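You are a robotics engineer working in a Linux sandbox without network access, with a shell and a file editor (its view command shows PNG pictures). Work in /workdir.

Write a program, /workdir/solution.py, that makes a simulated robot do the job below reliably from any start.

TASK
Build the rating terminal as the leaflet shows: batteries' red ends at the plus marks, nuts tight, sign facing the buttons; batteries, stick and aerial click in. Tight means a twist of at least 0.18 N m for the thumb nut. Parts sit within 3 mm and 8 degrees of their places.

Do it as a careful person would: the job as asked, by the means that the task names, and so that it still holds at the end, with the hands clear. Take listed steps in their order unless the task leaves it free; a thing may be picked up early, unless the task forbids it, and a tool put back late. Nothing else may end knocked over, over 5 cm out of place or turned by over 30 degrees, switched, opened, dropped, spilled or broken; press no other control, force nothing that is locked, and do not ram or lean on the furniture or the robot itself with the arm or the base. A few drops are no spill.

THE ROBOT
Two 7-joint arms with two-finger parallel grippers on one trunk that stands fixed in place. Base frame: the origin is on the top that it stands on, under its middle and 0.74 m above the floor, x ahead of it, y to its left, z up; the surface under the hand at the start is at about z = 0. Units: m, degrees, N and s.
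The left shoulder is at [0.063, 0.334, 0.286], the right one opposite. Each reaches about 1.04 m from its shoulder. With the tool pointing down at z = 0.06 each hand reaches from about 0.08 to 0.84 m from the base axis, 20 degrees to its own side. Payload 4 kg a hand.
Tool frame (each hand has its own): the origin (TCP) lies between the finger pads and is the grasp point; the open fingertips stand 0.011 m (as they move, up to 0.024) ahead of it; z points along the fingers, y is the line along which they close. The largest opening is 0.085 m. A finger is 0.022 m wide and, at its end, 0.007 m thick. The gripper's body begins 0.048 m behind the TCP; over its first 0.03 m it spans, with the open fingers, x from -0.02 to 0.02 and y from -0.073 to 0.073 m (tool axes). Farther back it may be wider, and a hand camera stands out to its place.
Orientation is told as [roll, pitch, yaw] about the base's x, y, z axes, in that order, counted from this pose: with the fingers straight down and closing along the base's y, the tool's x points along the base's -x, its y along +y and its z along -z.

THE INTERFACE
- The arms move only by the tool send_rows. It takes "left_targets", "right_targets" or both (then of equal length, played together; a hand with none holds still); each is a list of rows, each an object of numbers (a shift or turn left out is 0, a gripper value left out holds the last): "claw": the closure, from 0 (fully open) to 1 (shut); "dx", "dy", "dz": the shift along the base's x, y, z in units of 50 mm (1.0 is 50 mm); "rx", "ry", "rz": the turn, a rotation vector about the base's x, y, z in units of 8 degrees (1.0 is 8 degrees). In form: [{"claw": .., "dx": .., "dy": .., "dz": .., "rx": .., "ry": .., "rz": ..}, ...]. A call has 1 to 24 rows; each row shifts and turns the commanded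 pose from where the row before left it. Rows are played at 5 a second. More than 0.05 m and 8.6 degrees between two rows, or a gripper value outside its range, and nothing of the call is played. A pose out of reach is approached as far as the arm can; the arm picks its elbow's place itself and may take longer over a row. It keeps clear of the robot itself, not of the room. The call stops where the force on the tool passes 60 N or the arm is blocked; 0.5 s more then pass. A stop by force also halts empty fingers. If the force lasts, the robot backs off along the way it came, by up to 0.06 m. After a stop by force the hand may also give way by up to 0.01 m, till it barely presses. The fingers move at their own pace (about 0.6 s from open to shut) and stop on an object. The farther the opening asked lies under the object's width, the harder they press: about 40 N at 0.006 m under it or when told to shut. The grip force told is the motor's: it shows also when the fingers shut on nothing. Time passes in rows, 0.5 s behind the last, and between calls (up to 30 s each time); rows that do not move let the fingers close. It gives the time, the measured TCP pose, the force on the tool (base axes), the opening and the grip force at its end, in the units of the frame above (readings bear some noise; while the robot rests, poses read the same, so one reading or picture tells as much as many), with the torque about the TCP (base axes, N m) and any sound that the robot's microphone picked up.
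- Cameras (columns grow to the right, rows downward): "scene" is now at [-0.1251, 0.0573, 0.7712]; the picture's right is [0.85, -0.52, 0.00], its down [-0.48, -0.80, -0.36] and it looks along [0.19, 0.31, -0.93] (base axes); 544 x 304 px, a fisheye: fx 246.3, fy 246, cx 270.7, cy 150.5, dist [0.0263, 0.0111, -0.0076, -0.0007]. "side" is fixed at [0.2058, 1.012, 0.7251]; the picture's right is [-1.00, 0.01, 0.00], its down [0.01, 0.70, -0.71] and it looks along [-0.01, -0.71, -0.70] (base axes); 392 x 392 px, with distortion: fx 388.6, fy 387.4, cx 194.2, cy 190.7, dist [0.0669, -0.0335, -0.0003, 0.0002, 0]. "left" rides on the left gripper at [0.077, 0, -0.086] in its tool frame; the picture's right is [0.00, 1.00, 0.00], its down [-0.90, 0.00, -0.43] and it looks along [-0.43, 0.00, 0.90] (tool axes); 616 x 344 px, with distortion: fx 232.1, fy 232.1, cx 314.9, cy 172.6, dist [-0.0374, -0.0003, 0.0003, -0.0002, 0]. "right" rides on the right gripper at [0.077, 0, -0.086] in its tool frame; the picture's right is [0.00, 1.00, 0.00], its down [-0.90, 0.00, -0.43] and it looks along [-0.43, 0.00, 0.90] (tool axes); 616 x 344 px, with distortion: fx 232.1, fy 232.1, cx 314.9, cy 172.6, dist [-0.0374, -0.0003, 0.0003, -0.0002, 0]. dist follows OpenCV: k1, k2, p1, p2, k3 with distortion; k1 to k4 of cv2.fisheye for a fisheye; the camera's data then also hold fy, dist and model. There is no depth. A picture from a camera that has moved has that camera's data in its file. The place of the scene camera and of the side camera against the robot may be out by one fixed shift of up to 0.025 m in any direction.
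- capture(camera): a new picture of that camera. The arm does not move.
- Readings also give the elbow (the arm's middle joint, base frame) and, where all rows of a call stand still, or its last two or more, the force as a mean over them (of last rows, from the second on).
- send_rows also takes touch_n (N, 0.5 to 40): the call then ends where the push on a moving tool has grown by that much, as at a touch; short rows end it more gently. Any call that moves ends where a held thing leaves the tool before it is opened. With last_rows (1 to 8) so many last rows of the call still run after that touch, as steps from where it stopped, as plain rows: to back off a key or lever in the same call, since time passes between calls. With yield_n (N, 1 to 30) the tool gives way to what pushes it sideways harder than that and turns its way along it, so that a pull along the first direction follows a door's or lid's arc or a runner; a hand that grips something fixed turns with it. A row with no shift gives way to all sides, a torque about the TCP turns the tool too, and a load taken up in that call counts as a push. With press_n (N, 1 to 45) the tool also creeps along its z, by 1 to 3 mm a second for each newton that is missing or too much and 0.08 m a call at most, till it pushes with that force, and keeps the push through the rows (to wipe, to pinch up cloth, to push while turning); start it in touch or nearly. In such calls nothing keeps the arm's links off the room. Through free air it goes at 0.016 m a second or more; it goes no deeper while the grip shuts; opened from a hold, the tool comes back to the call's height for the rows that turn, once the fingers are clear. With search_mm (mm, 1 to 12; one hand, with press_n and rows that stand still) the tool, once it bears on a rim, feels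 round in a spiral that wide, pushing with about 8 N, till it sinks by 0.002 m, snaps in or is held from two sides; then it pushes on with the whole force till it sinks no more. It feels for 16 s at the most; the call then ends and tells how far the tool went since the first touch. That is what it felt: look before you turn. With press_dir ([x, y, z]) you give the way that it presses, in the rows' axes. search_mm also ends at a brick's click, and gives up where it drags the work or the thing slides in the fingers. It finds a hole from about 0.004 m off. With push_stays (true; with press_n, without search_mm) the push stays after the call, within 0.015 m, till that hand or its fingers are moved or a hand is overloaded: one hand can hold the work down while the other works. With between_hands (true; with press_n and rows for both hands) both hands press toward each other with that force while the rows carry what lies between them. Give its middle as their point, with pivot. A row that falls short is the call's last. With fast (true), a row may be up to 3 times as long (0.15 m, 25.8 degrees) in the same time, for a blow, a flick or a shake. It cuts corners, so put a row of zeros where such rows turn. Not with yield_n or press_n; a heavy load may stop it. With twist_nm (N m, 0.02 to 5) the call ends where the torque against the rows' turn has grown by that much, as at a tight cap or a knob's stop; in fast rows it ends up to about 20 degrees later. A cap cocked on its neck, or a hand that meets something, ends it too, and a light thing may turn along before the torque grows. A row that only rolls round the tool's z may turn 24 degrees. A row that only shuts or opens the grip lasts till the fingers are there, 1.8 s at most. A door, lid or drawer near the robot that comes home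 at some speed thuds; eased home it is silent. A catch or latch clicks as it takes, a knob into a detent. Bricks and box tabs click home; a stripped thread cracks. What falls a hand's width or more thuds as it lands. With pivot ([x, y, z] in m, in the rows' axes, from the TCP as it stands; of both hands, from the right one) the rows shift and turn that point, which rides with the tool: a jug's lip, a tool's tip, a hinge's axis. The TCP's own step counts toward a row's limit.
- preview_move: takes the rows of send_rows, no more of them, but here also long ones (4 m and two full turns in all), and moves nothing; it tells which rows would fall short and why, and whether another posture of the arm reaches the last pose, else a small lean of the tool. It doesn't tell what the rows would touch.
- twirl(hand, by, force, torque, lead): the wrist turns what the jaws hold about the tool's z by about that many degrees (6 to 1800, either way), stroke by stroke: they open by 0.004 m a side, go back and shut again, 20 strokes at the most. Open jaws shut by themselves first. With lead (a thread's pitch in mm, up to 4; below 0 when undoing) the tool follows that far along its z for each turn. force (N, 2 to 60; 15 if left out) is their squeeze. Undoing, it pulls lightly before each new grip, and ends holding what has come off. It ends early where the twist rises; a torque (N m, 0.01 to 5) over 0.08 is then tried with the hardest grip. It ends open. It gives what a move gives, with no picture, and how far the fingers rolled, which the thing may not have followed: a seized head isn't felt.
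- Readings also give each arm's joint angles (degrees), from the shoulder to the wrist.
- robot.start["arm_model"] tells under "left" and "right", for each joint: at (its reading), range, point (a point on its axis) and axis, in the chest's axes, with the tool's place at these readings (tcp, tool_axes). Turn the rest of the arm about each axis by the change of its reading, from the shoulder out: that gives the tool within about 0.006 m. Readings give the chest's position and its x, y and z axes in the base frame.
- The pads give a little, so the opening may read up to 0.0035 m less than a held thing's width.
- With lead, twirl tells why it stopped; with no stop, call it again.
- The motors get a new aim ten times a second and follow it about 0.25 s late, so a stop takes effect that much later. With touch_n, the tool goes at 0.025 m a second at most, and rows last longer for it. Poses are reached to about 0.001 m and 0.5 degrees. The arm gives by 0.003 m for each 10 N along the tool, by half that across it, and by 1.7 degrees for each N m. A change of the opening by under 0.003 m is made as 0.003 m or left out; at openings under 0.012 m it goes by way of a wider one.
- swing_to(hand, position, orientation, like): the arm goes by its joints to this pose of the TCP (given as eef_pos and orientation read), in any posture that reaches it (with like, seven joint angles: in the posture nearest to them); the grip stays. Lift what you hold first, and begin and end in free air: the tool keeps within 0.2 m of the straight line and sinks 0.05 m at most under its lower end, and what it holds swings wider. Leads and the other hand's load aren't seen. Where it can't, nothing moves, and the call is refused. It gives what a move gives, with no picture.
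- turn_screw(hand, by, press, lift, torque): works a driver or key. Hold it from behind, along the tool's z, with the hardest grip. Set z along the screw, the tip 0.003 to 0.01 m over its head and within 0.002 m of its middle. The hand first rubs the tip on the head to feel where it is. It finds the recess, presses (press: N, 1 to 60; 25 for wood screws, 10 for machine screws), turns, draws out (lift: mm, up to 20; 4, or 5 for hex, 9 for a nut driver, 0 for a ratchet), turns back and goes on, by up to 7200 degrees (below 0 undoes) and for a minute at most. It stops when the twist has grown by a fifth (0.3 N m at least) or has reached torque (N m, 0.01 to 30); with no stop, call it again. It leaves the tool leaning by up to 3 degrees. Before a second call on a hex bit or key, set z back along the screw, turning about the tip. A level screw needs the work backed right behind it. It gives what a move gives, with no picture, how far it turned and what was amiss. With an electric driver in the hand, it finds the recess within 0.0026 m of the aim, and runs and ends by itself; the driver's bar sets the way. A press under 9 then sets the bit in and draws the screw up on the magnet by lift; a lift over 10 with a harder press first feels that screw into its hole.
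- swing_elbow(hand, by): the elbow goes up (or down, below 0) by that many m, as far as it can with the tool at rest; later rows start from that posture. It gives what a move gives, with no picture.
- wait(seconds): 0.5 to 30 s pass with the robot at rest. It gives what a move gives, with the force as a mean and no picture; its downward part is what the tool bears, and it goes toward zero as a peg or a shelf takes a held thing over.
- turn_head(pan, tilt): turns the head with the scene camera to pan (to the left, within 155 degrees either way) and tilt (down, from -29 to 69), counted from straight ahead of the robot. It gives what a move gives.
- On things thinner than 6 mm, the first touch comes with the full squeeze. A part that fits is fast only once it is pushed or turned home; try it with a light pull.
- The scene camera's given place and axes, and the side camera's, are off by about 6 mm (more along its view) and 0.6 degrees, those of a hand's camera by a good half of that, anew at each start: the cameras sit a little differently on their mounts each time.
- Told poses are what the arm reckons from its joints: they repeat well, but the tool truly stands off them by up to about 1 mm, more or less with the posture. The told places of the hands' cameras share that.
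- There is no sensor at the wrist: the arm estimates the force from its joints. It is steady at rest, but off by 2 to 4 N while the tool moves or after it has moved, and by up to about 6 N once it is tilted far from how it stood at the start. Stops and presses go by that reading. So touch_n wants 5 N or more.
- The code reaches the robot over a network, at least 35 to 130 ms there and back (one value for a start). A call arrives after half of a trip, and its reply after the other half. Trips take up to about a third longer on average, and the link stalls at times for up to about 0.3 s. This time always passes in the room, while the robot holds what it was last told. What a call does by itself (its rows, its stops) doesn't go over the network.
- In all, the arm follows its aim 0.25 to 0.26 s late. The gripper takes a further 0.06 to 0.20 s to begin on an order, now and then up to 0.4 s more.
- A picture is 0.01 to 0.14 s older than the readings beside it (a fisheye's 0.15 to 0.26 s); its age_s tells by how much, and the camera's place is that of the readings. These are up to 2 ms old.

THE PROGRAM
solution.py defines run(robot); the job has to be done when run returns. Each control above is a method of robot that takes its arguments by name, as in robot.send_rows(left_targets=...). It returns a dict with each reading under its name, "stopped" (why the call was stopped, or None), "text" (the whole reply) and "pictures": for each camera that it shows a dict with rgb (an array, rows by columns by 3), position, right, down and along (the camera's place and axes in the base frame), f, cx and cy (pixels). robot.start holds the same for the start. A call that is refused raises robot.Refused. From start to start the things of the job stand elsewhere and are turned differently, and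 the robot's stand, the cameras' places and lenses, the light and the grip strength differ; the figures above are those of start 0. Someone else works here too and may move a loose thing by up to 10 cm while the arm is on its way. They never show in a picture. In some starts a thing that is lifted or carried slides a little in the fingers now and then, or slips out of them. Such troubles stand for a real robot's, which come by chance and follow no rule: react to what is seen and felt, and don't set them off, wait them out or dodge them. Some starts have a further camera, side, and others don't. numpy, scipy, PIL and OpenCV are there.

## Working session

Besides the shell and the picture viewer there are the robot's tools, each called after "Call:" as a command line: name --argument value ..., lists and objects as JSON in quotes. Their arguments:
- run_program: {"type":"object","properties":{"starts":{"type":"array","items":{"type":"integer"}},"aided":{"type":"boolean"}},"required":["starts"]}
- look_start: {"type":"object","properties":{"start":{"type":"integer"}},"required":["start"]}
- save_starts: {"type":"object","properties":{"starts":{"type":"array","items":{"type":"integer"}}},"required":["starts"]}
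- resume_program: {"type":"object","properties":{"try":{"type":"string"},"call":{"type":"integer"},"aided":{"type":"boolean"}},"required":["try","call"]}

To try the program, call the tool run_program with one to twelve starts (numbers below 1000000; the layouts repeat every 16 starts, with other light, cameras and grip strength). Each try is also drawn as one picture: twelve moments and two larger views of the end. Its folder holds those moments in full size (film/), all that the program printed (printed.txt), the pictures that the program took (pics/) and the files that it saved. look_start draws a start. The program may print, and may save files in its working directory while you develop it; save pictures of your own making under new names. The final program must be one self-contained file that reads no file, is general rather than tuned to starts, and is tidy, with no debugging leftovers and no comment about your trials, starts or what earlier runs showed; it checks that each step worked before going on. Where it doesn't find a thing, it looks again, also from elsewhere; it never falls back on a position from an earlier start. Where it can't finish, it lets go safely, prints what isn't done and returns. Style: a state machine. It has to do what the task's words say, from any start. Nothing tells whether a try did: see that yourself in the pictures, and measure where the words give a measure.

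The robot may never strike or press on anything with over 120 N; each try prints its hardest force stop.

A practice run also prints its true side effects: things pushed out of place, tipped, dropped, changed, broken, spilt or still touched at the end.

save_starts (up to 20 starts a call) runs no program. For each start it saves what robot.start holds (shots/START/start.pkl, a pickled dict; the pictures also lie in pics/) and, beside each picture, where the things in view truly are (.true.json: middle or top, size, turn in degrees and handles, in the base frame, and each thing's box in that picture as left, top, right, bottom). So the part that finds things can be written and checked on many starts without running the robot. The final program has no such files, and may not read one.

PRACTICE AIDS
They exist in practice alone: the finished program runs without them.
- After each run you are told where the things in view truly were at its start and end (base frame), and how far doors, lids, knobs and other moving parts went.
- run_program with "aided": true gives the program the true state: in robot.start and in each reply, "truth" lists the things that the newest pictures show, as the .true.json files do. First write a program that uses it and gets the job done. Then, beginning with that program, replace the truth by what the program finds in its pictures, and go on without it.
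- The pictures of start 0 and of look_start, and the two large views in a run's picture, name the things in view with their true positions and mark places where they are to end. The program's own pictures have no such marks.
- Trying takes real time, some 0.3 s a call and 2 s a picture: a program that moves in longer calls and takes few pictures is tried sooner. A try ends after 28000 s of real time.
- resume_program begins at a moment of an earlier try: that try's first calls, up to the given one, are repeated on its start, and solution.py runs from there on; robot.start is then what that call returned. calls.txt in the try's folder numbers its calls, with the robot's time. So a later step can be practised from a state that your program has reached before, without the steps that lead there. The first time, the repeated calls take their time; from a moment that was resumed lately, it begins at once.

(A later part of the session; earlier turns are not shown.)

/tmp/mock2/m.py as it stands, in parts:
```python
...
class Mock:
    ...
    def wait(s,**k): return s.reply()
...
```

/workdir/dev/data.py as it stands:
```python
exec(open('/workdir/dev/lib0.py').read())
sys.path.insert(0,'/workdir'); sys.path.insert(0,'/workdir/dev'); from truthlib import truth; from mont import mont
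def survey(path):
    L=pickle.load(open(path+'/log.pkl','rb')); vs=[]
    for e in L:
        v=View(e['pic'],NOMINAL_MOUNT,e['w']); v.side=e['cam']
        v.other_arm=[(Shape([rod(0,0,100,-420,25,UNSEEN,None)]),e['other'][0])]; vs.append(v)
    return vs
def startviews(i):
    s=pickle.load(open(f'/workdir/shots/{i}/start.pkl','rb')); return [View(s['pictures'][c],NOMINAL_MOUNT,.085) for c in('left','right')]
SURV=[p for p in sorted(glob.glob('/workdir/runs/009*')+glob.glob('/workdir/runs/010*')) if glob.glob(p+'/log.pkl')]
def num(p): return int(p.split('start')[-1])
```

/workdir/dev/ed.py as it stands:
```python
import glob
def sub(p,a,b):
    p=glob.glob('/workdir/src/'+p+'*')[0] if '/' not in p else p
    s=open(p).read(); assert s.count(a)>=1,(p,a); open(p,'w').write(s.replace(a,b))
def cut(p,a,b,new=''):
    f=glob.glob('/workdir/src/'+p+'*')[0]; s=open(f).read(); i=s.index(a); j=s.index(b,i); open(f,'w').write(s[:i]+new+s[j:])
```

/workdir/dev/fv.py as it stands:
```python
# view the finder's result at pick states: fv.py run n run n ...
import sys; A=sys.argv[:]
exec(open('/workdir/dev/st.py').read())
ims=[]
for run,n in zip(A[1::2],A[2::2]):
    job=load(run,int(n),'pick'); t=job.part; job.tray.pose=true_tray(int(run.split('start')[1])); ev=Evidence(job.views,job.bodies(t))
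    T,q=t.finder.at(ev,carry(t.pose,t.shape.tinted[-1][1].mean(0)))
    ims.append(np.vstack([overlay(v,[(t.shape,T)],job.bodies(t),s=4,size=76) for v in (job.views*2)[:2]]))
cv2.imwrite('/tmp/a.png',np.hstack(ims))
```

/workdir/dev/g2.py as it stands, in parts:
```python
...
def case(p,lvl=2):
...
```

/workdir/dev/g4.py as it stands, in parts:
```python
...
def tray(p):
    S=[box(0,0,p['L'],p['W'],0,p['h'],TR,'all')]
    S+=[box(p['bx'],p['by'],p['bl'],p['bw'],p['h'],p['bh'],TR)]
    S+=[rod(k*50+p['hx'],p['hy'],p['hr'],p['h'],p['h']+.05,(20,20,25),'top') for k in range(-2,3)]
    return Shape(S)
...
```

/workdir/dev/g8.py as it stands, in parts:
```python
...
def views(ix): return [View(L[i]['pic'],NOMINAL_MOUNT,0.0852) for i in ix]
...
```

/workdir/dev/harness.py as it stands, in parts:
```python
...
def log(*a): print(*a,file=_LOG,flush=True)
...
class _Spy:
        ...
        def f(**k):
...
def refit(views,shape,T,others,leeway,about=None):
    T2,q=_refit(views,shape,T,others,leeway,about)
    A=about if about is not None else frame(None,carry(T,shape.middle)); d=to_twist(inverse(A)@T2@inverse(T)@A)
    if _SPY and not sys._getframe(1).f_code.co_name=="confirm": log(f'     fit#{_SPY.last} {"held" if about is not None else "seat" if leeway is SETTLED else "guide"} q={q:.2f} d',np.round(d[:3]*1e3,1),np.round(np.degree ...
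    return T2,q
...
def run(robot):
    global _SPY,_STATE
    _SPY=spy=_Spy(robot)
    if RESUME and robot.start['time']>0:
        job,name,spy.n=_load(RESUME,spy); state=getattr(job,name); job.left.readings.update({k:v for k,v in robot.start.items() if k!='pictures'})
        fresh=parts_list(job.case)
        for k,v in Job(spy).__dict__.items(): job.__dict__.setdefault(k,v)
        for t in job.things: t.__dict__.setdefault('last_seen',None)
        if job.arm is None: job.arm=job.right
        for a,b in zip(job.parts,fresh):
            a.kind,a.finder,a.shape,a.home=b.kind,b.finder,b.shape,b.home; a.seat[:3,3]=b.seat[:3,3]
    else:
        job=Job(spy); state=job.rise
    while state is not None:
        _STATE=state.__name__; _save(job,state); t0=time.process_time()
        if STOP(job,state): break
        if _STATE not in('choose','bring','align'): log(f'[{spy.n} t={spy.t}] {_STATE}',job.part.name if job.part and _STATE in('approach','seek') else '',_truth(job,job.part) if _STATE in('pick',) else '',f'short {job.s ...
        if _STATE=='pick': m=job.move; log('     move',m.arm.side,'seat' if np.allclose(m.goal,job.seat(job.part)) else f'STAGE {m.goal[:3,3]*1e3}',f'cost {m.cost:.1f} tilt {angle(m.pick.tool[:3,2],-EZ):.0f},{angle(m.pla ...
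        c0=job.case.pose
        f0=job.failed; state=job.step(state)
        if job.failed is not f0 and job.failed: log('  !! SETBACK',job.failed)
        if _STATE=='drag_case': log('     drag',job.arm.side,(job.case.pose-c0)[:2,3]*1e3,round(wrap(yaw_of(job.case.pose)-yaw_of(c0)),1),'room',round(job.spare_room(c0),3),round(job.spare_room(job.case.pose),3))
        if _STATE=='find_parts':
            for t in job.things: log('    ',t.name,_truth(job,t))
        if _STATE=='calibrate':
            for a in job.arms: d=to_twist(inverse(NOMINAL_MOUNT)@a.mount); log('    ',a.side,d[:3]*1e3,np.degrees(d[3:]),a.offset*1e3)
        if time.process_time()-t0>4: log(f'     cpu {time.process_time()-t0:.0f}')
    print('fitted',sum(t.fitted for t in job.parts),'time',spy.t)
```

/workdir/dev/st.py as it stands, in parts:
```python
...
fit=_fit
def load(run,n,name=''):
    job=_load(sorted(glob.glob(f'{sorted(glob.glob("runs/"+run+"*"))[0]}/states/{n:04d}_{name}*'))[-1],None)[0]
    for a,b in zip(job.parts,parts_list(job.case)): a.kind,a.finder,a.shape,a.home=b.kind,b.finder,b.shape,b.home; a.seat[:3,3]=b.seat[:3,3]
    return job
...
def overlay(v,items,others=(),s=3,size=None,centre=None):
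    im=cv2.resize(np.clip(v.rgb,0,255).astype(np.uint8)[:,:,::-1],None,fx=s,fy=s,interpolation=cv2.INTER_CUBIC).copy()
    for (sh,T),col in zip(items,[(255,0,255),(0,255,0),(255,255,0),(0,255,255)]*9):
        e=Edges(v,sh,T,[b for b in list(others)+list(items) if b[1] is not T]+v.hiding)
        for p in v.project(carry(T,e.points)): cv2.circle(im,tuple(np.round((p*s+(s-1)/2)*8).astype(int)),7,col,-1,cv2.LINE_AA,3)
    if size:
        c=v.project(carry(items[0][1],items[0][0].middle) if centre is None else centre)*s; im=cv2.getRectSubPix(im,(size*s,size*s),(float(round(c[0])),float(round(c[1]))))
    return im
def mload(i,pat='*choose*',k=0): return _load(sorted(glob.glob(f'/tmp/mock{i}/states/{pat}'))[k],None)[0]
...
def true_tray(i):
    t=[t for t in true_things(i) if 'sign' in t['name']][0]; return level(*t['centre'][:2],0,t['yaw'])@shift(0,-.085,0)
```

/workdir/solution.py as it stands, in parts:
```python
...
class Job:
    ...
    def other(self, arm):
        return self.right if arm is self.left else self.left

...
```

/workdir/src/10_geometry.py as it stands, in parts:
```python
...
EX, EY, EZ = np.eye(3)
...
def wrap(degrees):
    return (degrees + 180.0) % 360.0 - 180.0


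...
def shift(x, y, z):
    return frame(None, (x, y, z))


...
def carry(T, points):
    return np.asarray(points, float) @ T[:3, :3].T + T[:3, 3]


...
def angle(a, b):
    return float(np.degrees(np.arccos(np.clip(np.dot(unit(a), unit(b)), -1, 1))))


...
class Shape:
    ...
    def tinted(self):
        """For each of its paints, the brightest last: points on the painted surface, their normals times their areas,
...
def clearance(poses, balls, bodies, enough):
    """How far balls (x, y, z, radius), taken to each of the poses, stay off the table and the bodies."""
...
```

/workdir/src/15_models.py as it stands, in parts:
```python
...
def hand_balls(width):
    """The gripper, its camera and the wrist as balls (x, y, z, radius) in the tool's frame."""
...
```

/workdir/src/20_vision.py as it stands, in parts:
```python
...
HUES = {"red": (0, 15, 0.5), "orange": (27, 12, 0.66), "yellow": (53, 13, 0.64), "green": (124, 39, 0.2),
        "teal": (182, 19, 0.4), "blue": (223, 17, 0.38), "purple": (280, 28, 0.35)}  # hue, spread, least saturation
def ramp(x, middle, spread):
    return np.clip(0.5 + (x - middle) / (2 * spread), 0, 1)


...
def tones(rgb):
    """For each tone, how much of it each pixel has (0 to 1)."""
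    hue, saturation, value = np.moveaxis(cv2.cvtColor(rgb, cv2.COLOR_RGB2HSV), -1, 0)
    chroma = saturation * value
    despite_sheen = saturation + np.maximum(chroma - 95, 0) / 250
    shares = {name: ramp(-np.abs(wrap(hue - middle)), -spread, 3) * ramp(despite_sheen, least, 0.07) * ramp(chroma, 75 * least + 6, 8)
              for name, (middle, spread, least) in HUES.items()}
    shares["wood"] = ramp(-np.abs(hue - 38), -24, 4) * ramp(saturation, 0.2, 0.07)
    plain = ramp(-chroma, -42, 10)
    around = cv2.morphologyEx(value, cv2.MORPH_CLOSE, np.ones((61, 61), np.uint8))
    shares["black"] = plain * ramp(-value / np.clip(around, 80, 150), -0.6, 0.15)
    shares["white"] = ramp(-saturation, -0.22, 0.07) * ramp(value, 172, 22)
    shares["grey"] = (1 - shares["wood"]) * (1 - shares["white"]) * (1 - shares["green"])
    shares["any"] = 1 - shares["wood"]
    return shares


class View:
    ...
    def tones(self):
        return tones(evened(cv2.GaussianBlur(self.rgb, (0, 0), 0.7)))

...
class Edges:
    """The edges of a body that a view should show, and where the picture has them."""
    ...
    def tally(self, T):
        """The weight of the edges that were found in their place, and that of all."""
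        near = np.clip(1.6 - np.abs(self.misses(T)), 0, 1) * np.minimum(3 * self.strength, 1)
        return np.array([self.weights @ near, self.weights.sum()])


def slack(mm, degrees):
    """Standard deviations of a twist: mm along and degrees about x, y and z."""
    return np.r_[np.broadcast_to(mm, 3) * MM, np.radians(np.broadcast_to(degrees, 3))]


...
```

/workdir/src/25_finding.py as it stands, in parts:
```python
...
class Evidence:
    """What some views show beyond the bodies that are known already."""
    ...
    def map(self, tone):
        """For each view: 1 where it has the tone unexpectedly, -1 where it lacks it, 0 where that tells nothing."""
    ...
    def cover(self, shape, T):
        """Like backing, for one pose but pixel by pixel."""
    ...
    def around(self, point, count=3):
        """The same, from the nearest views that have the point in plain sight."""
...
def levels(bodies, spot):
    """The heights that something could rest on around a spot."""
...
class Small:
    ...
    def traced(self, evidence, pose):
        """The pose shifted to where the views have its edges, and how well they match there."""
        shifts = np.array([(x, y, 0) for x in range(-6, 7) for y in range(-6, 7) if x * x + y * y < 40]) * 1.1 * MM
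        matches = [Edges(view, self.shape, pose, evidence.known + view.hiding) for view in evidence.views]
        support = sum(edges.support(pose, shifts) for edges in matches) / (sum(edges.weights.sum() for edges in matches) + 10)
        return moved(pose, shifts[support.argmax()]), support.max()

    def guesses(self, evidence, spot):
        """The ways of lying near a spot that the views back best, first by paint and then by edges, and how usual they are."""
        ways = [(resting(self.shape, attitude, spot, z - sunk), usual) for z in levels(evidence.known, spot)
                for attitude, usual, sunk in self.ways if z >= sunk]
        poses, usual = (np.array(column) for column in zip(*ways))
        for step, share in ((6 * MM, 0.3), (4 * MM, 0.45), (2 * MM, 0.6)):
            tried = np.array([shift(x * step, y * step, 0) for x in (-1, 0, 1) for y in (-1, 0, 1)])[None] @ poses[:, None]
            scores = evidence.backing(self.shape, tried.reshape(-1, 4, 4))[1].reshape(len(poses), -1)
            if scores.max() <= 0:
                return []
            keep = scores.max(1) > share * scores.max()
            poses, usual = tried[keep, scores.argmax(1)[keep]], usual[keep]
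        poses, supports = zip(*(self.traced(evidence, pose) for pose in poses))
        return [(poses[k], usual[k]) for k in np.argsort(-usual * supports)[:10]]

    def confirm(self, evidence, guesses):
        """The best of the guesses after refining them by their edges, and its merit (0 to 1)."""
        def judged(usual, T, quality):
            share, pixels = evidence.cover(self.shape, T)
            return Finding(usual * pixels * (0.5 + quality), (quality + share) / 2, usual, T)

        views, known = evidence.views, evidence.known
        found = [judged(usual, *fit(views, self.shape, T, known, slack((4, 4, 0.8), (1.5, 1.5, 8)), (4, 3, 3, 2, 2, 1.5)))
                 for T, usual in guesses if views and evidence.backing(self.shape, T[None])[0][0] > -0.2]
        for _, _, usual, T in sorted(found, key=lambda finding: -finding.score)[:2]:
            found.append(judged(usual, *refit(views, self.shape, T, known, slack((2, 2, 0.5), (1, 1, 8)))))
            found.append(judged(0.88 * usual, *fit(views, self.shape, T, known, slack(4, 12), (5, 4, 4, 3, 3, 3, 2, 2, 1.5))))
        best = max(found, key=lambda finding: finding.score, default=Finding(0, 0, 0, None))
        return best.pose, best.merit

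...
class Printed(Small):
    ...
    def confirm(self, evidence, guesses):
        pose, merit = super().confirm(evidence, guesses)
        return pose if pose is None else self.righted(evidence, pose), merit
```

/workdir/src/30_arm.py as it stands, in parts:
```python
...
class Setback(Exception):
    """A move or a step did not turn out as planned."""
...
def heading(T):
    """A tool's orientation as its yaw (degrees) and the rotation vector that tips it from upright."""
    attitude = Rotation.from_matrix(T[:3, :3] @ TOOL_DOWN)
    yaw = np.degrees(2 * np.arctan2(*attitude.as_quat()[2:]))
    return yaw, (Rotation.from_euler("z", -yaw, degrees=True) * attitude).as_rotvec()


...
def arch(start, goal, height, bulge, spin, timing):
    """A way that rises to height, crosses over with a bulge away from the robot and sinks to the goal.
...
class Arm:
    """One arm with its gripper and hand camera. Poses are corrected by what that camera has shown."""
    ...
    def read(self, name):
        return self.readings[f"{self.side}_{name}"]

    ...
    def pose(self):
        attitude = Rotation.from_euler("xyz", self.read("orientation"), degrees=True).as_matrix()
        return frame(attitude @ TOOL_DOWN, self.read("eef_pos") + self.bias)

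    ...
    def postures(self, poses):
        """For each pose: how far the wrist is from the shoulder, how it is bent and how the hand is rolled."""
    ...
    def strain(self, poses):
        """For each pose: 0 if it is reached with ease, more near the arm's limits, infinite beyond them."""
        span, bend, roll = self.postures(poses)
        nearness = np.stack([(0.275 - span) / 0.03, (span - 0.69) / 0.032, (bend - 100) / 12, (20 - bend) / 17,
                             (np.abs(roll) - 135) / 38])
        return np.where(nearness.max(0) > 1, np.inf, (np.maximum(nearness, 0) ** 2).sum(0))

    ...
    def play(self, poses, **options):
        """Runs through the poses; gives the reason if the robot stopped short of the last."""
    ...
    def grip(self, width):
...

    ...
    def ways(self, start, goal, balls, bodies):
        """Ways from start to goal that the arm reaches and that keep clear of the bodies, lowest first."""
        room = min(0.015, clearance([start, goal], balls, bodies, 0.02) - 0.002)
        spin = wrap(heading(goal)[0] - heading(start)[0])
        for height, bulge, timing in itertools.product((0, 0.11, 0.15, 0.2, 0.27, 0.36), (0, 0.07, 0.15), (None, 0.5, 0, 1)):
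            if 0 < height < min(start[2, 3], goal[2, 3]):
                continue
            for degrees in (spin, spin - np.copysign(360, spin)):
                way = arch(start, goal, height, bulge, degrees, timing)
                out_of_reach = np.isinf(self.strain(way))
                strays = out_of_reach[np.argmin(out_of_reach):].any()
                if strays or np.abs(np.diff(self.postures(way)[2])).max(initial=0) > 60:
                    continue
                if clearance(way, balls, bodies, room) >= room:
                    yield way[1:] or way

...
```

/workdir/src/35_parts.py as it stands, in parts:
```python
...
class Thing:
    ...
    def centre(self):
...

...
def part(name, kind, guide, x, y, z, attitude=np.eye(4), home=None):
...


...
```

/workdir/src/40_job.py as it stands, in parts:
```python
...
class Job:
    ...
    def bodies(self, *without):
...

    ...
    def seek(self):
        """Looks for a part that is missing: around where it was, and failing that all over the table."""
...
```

View /tmp/a.png

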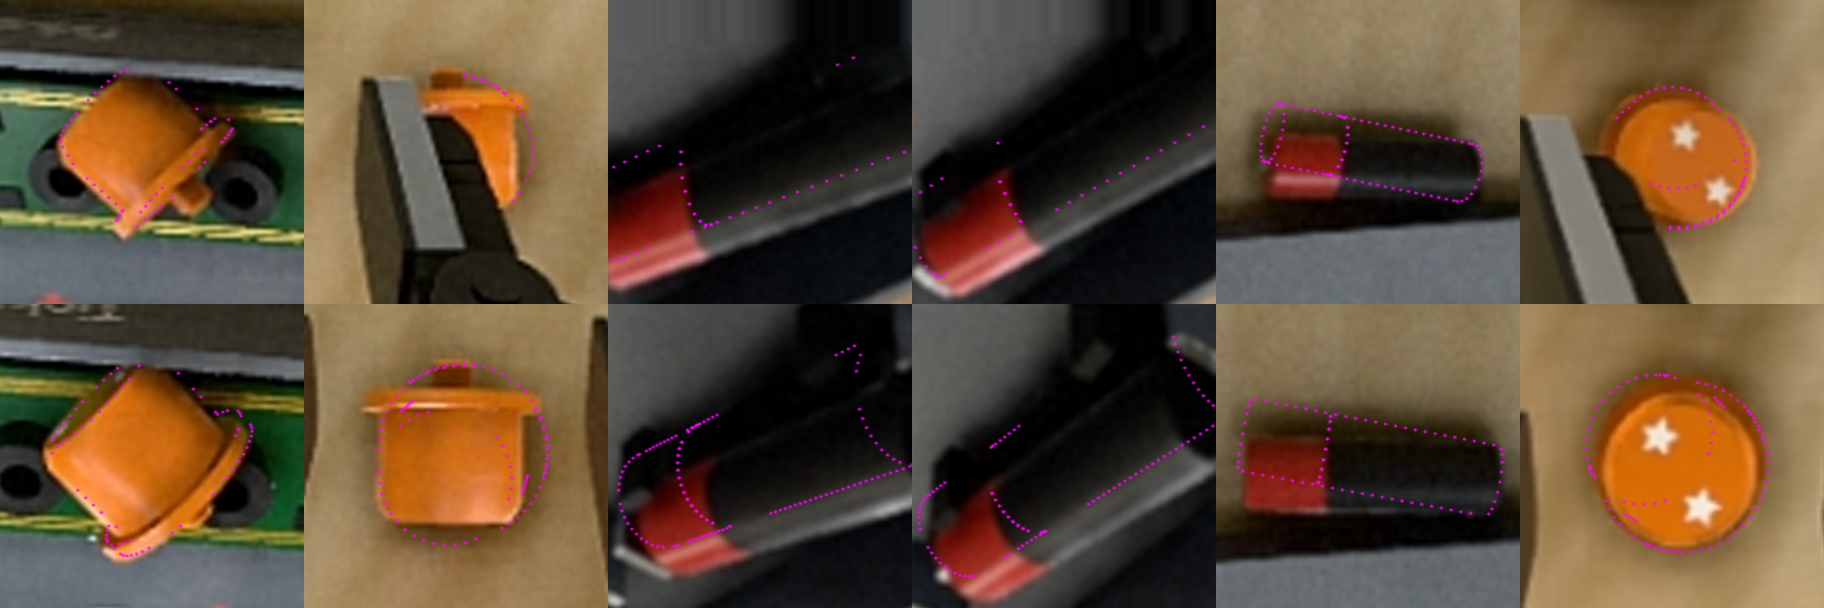

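```bash
cd /workdir; cat > /tmp/q.py <<'E'
exec(open('/workdir/dev/st.py').read())
for run,n in (('031_start9',405),('030_start7',168),('030_start3',260)):
    job=load(run,n,'pick'); t=job.part; job.tray.pose=true_tray(int(run.split('start')[1])); ev=Evidence(job.views,job.bodies(t)); f=t.finder
    spot=carry(t.pose,t.shape.tinted[-1][1].mean(0)); ev=ev.around(spot); print(run,levels(ev.known,spot))
    for T,u in f.guesses(ev,spot):
        T2,q=fit(ev.views,f.shape,T,ev.known,slack((4, 4, 0.8), (1.5, 1.5, 8)), (4, 3, 3, 2, 2, 1.5)); s,p=ev.cover(f.shape,T2)
        a=T2[:3,2]; print('  tip',round(angle(T[:3,2],EZ)),'az',round(np.degrees(np.arctan2(T[1,2],T[0,2]))),round(np.degrees(np.arctan2(a[1],a[0]))),(carry(T2,f.shape.middle)*1e3).round(1),'sup',f.traced(ev,T)[1].round(2),'q',round(q,2),'share',round(s,2),round(p),'score',round(u*p*(.5+q)))
E
OMP_NUM_THREADS=1 python /tmp/q.py
```

```text
031_start9 [0.]
  tip 27 az 90 92 [416.3 -49.5  15. ] sup 0.3 q 0.64 share 0.9 1404 score 1521
  tip 27 az 165 166 [415.9 -50.7  15.1] sup 0.3 q 0.62 share 0.89 1389 score 1476
  tip 27 az 180 177 [414.7 -51.9  15. ] sup 0.29 q 0.53 share 0.84 1344 score 1320
  tip 27 az 105 102 [416.2 -49.5  15. ] sup 0.29 q 0.64 share 0.91 1402 score 1525
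  tip 27 az 150 155 [411.4 -48.6  15.1] sup 0.26 q 0.45 share 0.7 1121 score 1013
  tip 101 az 120 120 [420.  -52.7  15.9] sup 0.3 q 0.69 share 0.97 1229 score 1345
  tip 14 az 150 152 [412.8 -49.   15.5] sup 0.28 q 0.52 share 0.82 1226 score 1154
  tip 27 az 60 61 [421.7 -47.9  15. ] sup 0.28 q 0.56 share 0.67 1095 score 1097
  tip 14 az 165 165 [412.8 -49.4  15.5] sup 0.27 q 0.56 share 0.82 1230 score 1205
  tip 14 az 180 175 [413.9 -50.7  15.4] sup 0.26 q 0.51 share 0.89 1351 score 1259
030_start7 [0.   0.01]
  tip 73 az -15 -13 [ 308.  -202.9   13.8] sup 0.38 q 0.71 share 0.29 605 score 697
  tip 90 az 0 -1 [ 306.6 -192.1   19.1] sup 0.26 q 0.32 share 0.2 449 score 366
  tip 107 az 0 0 [ 306.6 -202.9   13.8] sup 0.34 q 0.63 share 0.27 589 score 632
  tip 90 az 0 -7 [ 307.5 -200.2    6.8] sup 0.25 q 0.71 share 0.33 671 score 809
  tip 90 az 15 19 [ 307.9 -191.     6.9] sup 0.23 q 0.39 share 0.4 771 score 687
  tip 90 az -15 -17 [ 308.  -198.2    6.8] sup 0.22 q 0.45 share 0.51 1014 score 967
  tip 107 az 0 0 [ 309.9 -207.3   25.9] sup 0.21 q 0.41 share 0.17 426 score 367
  tip 107 az 15 11 [ 309.4 -188.8   13.8] sup 0.21 q 0.31 share 0.18 371 score 284
  tip 107 az 15 17 [ 309.1 -196.4   26. ] sup 0.2 q 0.29 share 0.2 474 score 357
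  tip 90 az -15 -7 [ 304.6 -204.3   19. ] sup 0.16 q 0.6 share 0.2 456 score 499
030_start3 [0.]
  tip 27 az -165 -168 [105.9 251.3  15.3] sup 0.56 q 0.75 share 0.83 1959 score 2318
  tip 27 az -150 -144 [106.2 250.2  15.2] sup 0.55 q 0.72 share 0.79 1898 score 2204
  tip 27 az -135 -132 [106.7 250.1  15.3] sup 0.53 q 0.73 share 0.79 1891 score 2211
  tip 14 az -150 -153 [107.  251.1  15.6] sup 0.55 q 0.78 share 0.87 1926 score 2262
  tip 14 az -135 -140 [107.1 251.   15.5] sup 0.55 q 0.77 share 0.87 1926 score 2258
  tip 14 az -165 -173 [106.6 251.4  15.6] sup 0.55 q 0.76 share 0.87 1917 score 2230
  tip 27 az 165 164 [105.8 252.2  15.3] sup 0.52 q 0.74 share 0.85 2002 score 2353
  tip 27 az 120 119 [106.8 253.4  15.2] sup 0.51 q 0.73 share 0.83 2000 score 2342
  tip 14 az 180 168 [106.5 251.8  15.8] sup 0.53 q 0.8 share 0.87 1923 score 2295
  tip 14 az -120 -110 [107.4 250.8  15.6] sup 0.52 q 0.78 share 0.86 1965 score 2322
```

```bash
cd /workdir; cat > /tmp/q.py <<'E'
exec(open('/workdir/dev/st.py').read())
ims=[]
for run,n,k in (('031_start9',405,5),('030_start7',168,3),('030_start3',260,None)):
    job=load(run,n,'pick'); t=job.part; job.tray.pose=true_tray(int(run.split('start')[1])); ev=Evidence(job.views,job.bodies(t)); f=t.finder
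    spot=carry(t.pose,t.shape.tinted[-1][1].mean(0)); ev=ev.around(spot)
    T=f.guesses(ev,spot)[k][0] if k else shift(*t.centre[:2],0)
    T2,q=refit(ev.views,f.shape,T,ev.known,slack((4, 4, 0.8), (1.5, 1.5, 8))); print(q,ev.cover(f.shape,T2),carry(T2,f.shape.middle)*1e3,[ (lambda e:(e.seek(T2,1.5),e.tally(T2))[1])(Edges(v,f.shape,T2,ev.known+v.hiding)) for v in ev.views])
    ims.append(np.vstack([overlay(v,[(t.shape,T2)],job.bodies(t),s=4,size=76) for v in ev.views]))
    tone='black' if k==3 else 'orange'; col=[]
    for v,m in zip(ev.views,ev.map(tone)):
        w=copy.copy(v); w.rgb=np.dstack([(m+1)*127]*3); col.append(overlay(w,[(t.shape,T2)],job.bodies(t),s=4,size=76))
    ims.append(np.vstack(col))
cv2.imwrite('/tmp/a.png',np.hstack(ims))
E
OMP_NUM_THREADS=1 python /tmp/q.py
```

```text
0.7135358911548938 (np.float64(0.9685100919153862), np.float32(1229.0393)) [420.   -52.68  15.89] [array([46.53, 62.59])]
0.7018683271231715 (np.float64(0.34012648505844933), np.float32(690.11664)) [ 307.42 -200.14    6.76] [array([46.97, 75.21]), array([73.77, 93.05])]
0.8896126707726596 (np.float64(0.8711171111649259), np.float32(1939.1067)) [107.8  251.5   15.25] [array([59.65, 67.1 ]), array([56.45, 60.81])]Traceback (most recent call last):
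  File "/tmp/q.py", line 13, in <module>
    cv2.imwrite('/tmp/a.png',np.hstack(ims))
                             ~~~~~~~~~^^^^^
    return _nx.concatenate(arrs, 1, dtype=dtype, casting=casting)
           ~~~~~~~~~~~~~~~^^^^^^^^^^^^^^^^^^^^^^^^^^^^^^^^^^^^^^^
ValueError: all the input array dimensions except for the concatenation axis must match exactly, but along dimension 0, the array at index 0 has size 304 and the array at index 2 has size 608
```

View /tmp/a.png

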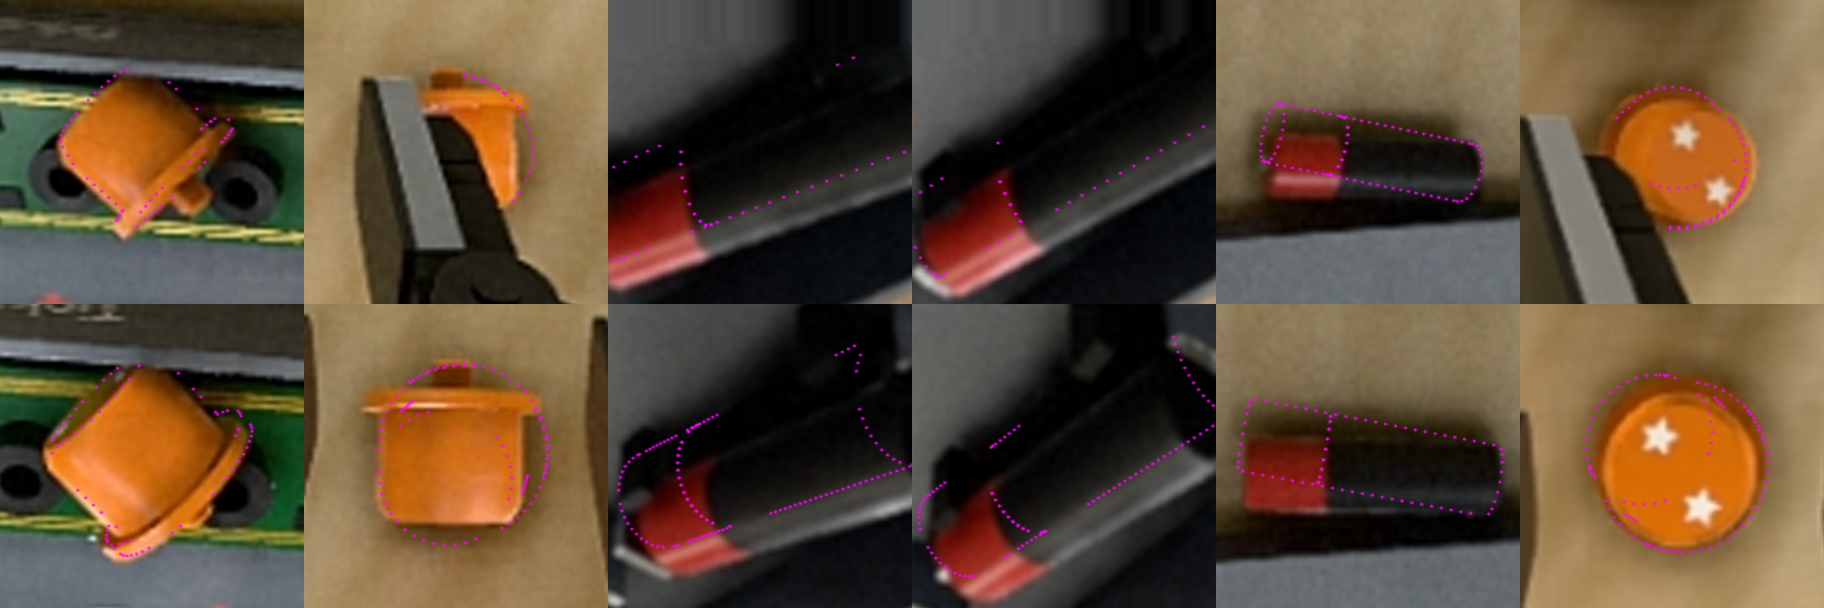

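```bash
cd /workdir; sed -i 's/for v in ev.views\]))$/for v in (ev.views*2)[:2]]))/; s/for v,m in zip(ev.views,ev.map(tone)):/for v,m in (list(zip(ev.views,ev.map(tone)))*2)[:2]:/' /tmp/q.py; OMP_NUM_THREADS=1 python /tmp/q.py >/dev/null
```

```text
(no output)
```

View /tmp/a.png

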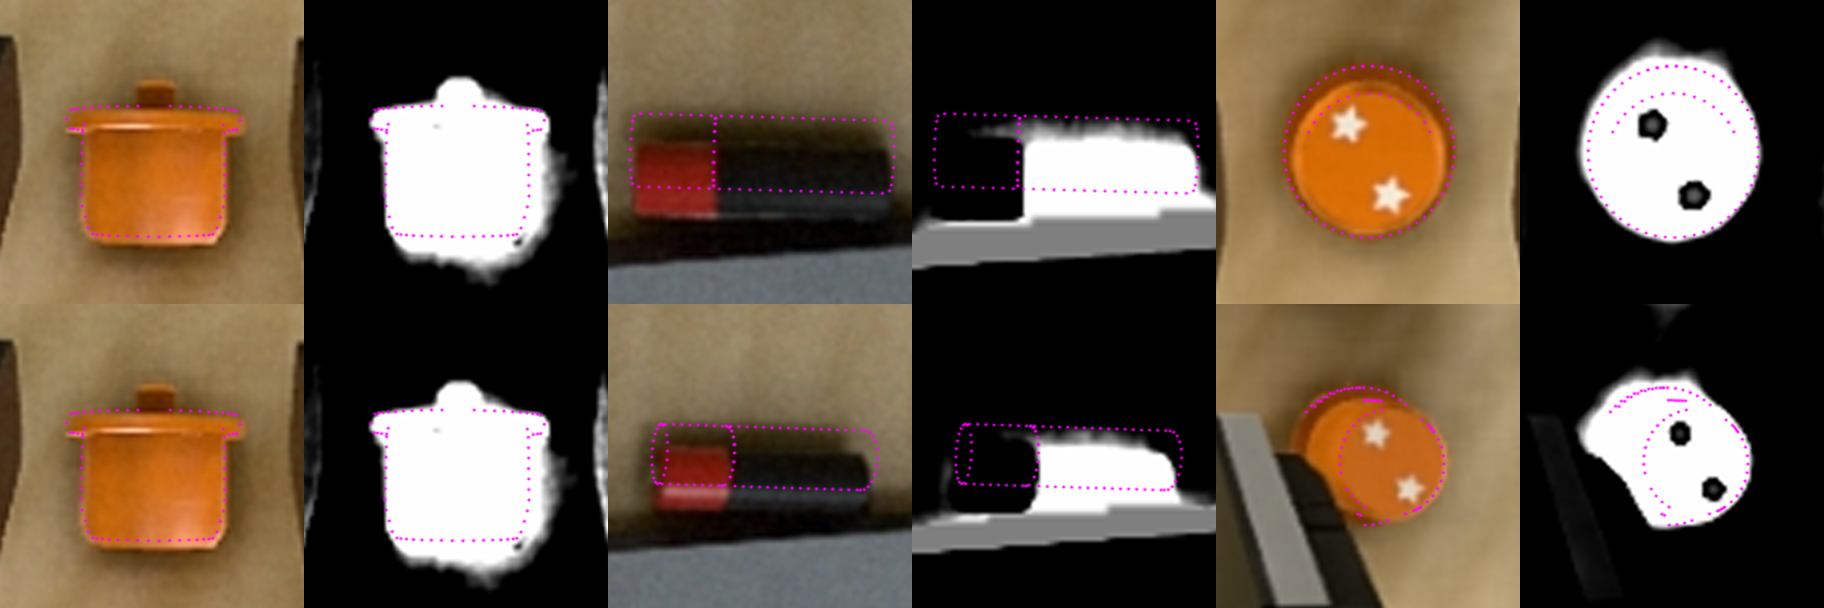

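```bash
cd /workdir; cat > /tmp/e.py <<'E'
exec(open('/workdir/dev/ed.py').read())
cut('20','''    shares = {name: ramp(-np.abs(wrap(hue - middle))''','''    shares["wood"]''','''    shares = {}
    for name, (middle, spread, least) in HUES.items():
        shares[name] = ramp(-np.abs(wrap(hue - middle)), -spread, 3) * ramp(chroma, 75 * least + 6, 8)
        if name in ("orange", "yellow"):  # the wood in their glow looks like them, but paler
            purest = cv2.dilate(cv2.blur(np.minimum(despite_sheen, 1) * shares[name], (3, 3)), np.ones((21, 21), np.uint8))
            least = np.maximum(least, purest - 0.13)
        shares[name] *= ramp(despite_sheen, least, 0.07)
''')
E
python /tmp/e.py; cat > /tmp/q.py <<'E'
exec(open('/workdir/dev/st.py').read())
import re
rows=[]
for name in ('two-star','three-star'):
  top_,bot=[],[]
  for d in sorted(glob.glob('runs/03[01]_start*')):
    run=os.path.basename(d); ls=[m for l in open(d+'/log.txt') for m in [re.match(r'\[(\d+) t=.*\] pick .*\| '+name,l)] if m]
    if not ls: continue
    job=load(run,int(ls[-1][1]),'pick'); t=job.part; v=job.views[-1]; tone=t.name.split()[0]
    top_.append(overlay(v,[],s=2,size=66,centre=t.centre)); w=copy.copy(v); w.rgb=np.dstack([np.minimum(1,v.tones[tone]+.35*v.tones['white'])*255]*3); bot.append(overlay(w,[],s=2,size=66,centre=t.centre))
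  rows+=[np.hstack((top_*2)[:13]),np.hstack((bot*2)[:13])]
cv2.imwrite('/tmp/a.png',np.vstack(rows))
E
OMP_NUM_THREADS=1 python /tmp/q.py
```

```text
(no output)
```

View /tmp/a.png

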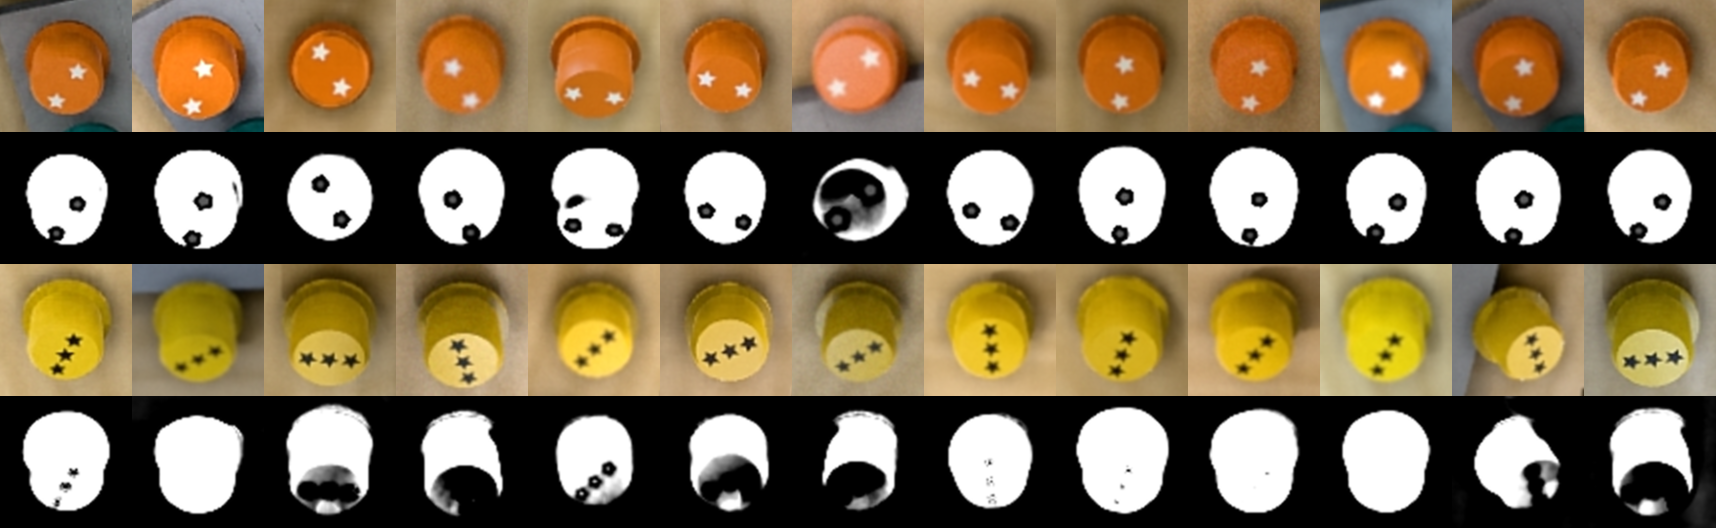

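```bash
cd /workdir; cat > /tmp/e.py <<'E'
exec(open('/workdir/dev/ed.py').read())
sub('20','''# the wood in their glow looks like them, but paler''','''# shaded wood in their glow looks like them, but paler''')
sub('20','least = np.maximum(least, purest - 0.13)','least = np.maximum(least, (purest - 0.13) * ramp(-value, -185, 20))')
cut('25','''        poses, supports = zip(*(self.traced''','''    def confirm(self, evidence, guesses):''','''        painted = scores.max(1)[keep] * usual
        traced, supports = zip(*(self.traced(evidence, pose) for pose in poses))
        return ([(traced[k], usual[k]) for k in np.argsort(-usual * supports)[:8]]
                + [(poses[k], usual[k]) for k in {*np.argsort(-painted)[:3], np.lexsort((painted, usual))[-1]}])

''')
sub('25','first by paint and then by edges, and how usual they are','by its paint or by its edges, and how usual they are')
E
python /tmp/e.py; OMP_NUM_THREADS=1 python /tmp/q.py; cp /tmp/a.png /tmp/b.png;  OMP_NUM_THREADS=1 python dev/fv.py 031_start9 372 031_start9 405 031_start38 155 031_start38 220 030_start7 168 030_start3 260; python -c "
import cv2,numpy as np
a=cv2.imread('/tmp/a.png');b=cv2.imread('/tmp/b.png');a=cv2.resize(a,(b.shape[1],b.shape[1]//3),interpolation=cv2.INTER_AREA);cv2.imwrite('/tmp/a.png',np.vstack([b[132:264],b[396:],a]))"
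```

```text
(no output)
```

View /tmp/a.png

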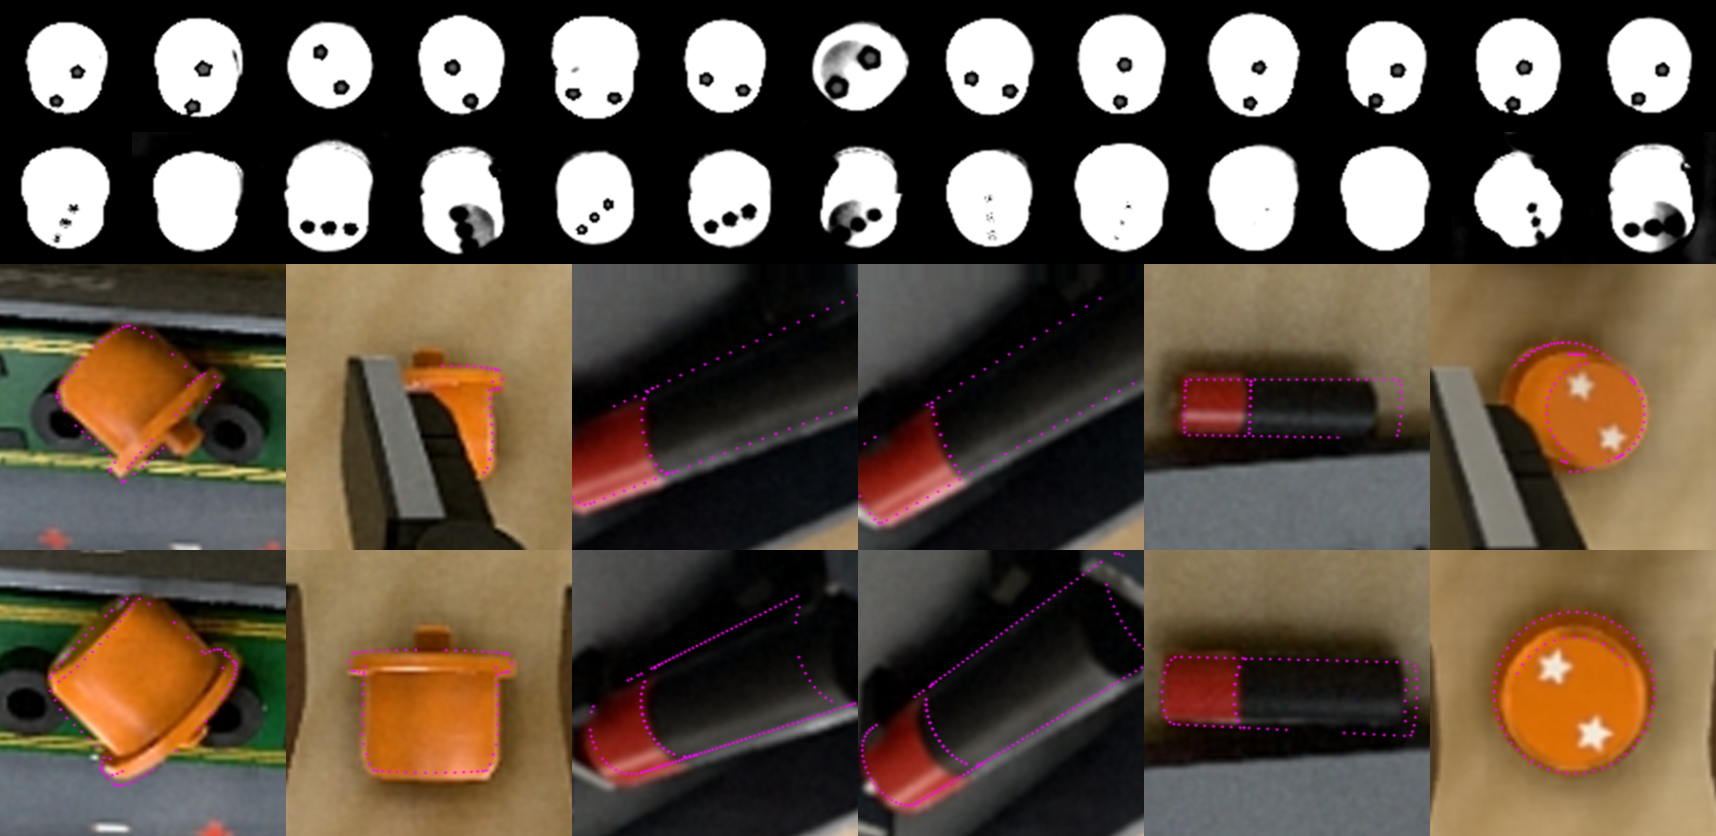

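```bash
cd /workdir; cat dev/mk.sh dev/mm.sh dev/sb.sh; cat >> dev/harness.py <<'E'
_follow=Arm.follow
def _fo(s,way):
    job=_JOB[0] if _JOB else None
    if job and _STATE=='bring' and job.held is not None and DROP(job) and not getattr(job.part,'dropped',0):
        job.part.dropped=1; k=np.random.default_rng(int(abs(job.case.pose[0,3])*1e7)+job.parts.index(job.part)).integers(1,len(way)+1); s.play(way[:k]); log('  ** DROP',job.part.name,s.pose[:3,3]*1e3)
        s.grip(s.width+.012); s.robot.wait(seconds=.5); s.grip(0); raise Setback('forced drop')
    return _follow(s,way)
Arm.follow=_fo; _JOB=[]
E
sed -i 's/^    while state is not None:$/    _JOB[:]=[job]\n    while state is not None:/' dev/harness.py
```

```text
#!/bin/bash
# usage: mk.sh [RESUME path] [STOP expr] [VERBOSE]
cd /workdir; cat src/[0-4]*.py dev/harness.py > solution.py
R=${1:+$(realpath $1)}
echo "RESUME='$R'; VERBOSE=${3:-0}; STOP=lambda job,state: ${2:-False}" >> solution.py
[ -n "$EXTRA" ] && cat $EXTRA >> solution.py
python -m py_compile solution.py && rm -rf __pycache__
#!/bin/bash
# mm.sh N... : mock runs, two at a time
export OMP_NUM_THREADS=1 OPENBLAS_NUM_THREADS=1
cd /workdir; printf "%s\n" "$@" | xargs -P2 -I{} bash -c 'mkdir -p /tmp/mock{}; sed "s#/tmp/mock#/tmp/mock{}#g" dev/mock.py > /tmp/mock{}/m.py; timeout 500 python /tmp/mock{}/m.py {} "$EV" > /tmp/mock{}/out.txt 2>&1'
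for i in "$@"; do echo "== $i: $(tail -n 4 /tmp/mock$i/out.txt)"; grep -E "SETB|drag |STAGE|noway" /tmp/mock$i/log.txt | cut -c1-150 | awk "!s[substr(\$0,1,24)]++" | head -4; done
#!/bin/bash
# setbacks of a run: sb.sh NNN
cd /workdir; for d in $(ls -dv runs/$1_start*); do echo "== $d"; grep -n -E "SETB|drag |STAGE" $d/log.txt | cut -c1-${W:-130} | awk '{k=$0; sub(/^[0-9]+:/,"",k); k=substr(k,1,45); if(!(k in c)){o[++n]=k; f[k]=$0}; c[k]++} END{for(i=1;i<=n;i++)print c[o[i]]"x "f[o[i]]}'; done
```

```bash
cd /workdir; sed -i 's/^echo "RESUME=.*/echo "RESUME='"'"'$R'"'"'; VERBOSE=${3:-0}; STOP=lambda job,state: ${2:-False}; DROP=lambda job: ${DROP:-False}" >> solution.py/' dev/mk.sh; cat dev/mk.sh | sed -n 5p; dev/mk.sh; dev/mm.sh 10 14
```

```text
echo "RESUME='$R'; VERBOSE=${3:-0}; STOP=lambda job,state: ${2:-False}; DROP=lambda job: ${DROP:-False}" >> solution.py
== 10: The terminal is built.
fitted 15 time 370.9999999999884
     noway left 0 ways [ 0.07 -0.05  0.08] 81 -> [0.19 0.32 0.07] 88 [  0.54  74.94  -5.4    0.27  40.34 -33.32] [ 78.  50. -23.  86.  18.  78.  -8.]
  !! SETBACK the left arm has no way there
     drag right [65.99 10.98] -26.0 room -0.018 0.023
== 14: The terminal is built.
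fitted 15 time 333.5999999999908
     noway right 12 ways [ 0.42 -0.34  0.34] 0 -> [0.33 0.06 0.3 ] 180 [   0.51   80.1  -177.68    0.54   69.79  -65.62] [117. -38.  77.  95.  37.  95
```

```bash
cd /workdir; ls /tmp/mock10/states | grep -E "noway|recover" | head; cat > /tmp/q.py <<'E'
exec(open('/workdir/dev/st.py').read())
job=mload(10,'*recover*',0); arm=job.arm
side,start,goal,Ts,load_,onward,rd=pickle.load(open(sorted(glob.glob('/tmp/mock10/states/*noway.pk'))[0],'rb'))
bodies=job.bodies(job.part)+arm.other.bodies; balls=np.concatenate([hand_balls(round(arm.width,3)),load_])
room=min(0.015,clearance([start,goal],balls,bodies,0.02)-0.002); print(room, angle(start[:3,2],-EZ), angle(goal[:3,2],-EZ))
for h,b in itertools.product((0,.15,.27),(0,.07,.15,.22)):
    w=arch(start,goal,h,b,wrap(heading(goal)[0]-heading(start)[0]),None)
    c=[round(clearance(w,balls,[bd],0.03),3) for bd in bodies]
    print(h,b,np.isinf(arm.strain(w)).sum(),len(w),min(c),int(np.argmin(c)),arm.postures(w)[0].min().round(3))
E
OMP_NUM_THREADS=1 python /tmp/q.py
```

```text
0072_noway.pk
0073_noway.pk
0074_noway.pk
0075_noway.pk
0075_recover.pkl
0076_noway.pk
0098_noway.pk
0098_recover.pkl
0166_noway.pk
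0166_recover.pkl
0.015 0.00011459665254114654 0.00011459665254114654
0 0 0 16 0.03 0 0.458
0 0.07 0 20 0.03 0 0.498
0 0.15 0 25 0.03 0 0.521
0 0.22 0 29 0.03 0 0.526
0.15 0 0 17 0.03 0 0.461
0.15 0.07 0 21 0.03 0 0.501
0.15 0.15 0 26 0.03 0 0.524
0.15 0.22 0 30 0.03 0 0.527
0.27 0 0 19 0.03 0 0.495
0.27 0.07 0 22 0.03 0 0.527
0.27 0.15 0 27 0.03 0 0.527
0.27 0.22 0 31 0.03 0 0.527
```

```bash
cd /workdir; ls -t /tmp/mock10/states | grep -E "noway|recover" | head -3; sed -i "s#job=mload(10,'\*recover\*',0)#job=_load(max(glob.glob('/tmp/mock10/states/*recover*'),key=os.path.getmtime),None)[0]#; s#sorted(glob.glob('/tmp/mock10/states/\*noway.pk'))\[0\]#max(glob.glob('/tmp/mock10/states/*noway.pk'),key=os.path.getmtime)#" /tmp/q.py; OMP_NUM_THREADS=1 python /tmp/q.py; sed -i 's#mkdir -p /tmp/mock{};#rm -rf /tmp/mock{}; mkdir -p /tmp/mock{};#' dev/mm.sh
```

```text
0166_recover.pkl
0166_noway.pk
0539_recover.pkl
0.009233758022945158 30.110058481158152 33.281867501801564
0 0 0 12 -0.014 0 0.27
0 0.07 0 16 -0.005 0 0.27
0 0.15 0 21 0.003 0 0.27
0 0.22 0 25 0.003 16 0.27
0.15 0 0 16 0.0 0 0.27
0.15 0.07 0 20 0.0 0 0.27
0.15 0.15 0 25 0.0 0 0.27
0.15 0.22 0 29 0.0 0 0.27
0.27 0 0 22 0.0 0 0.27
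0.27 0.07 0 26 0.0 0 0.27
0.27 0.15 0 31 0.0 0 0.27
0.27 0.22 0 35 0.0 0 0.27
```

```bash
cd /workdir; cat > /tmp/e.py <<'E'
exec(open('/workdir/dev/ed.py').read())
sub('30','''keep clear of the bodies, lowest first."""
        room = min(0.015, clearance([start, goal], balls, bodies, 0.02) - 0.002)
''','''keep clear of the bodies: the roomy and low ones first."""
        rooms = np.minimum((0.015, 0.002), clearance([start, goal], balls, bodies, 0.02) - 0.002)
''')
sub('30','for height, bulge, timing in itertools.product((0, 0.11,','for room, height, bulge, timing in itertools.product(rooms, (0, 0.11,')
E
python /tmp/e.py; grep -n "for room, height" src/30_arm.py | awk '{print length}'; dev/mk.sh
```

```text
142
```

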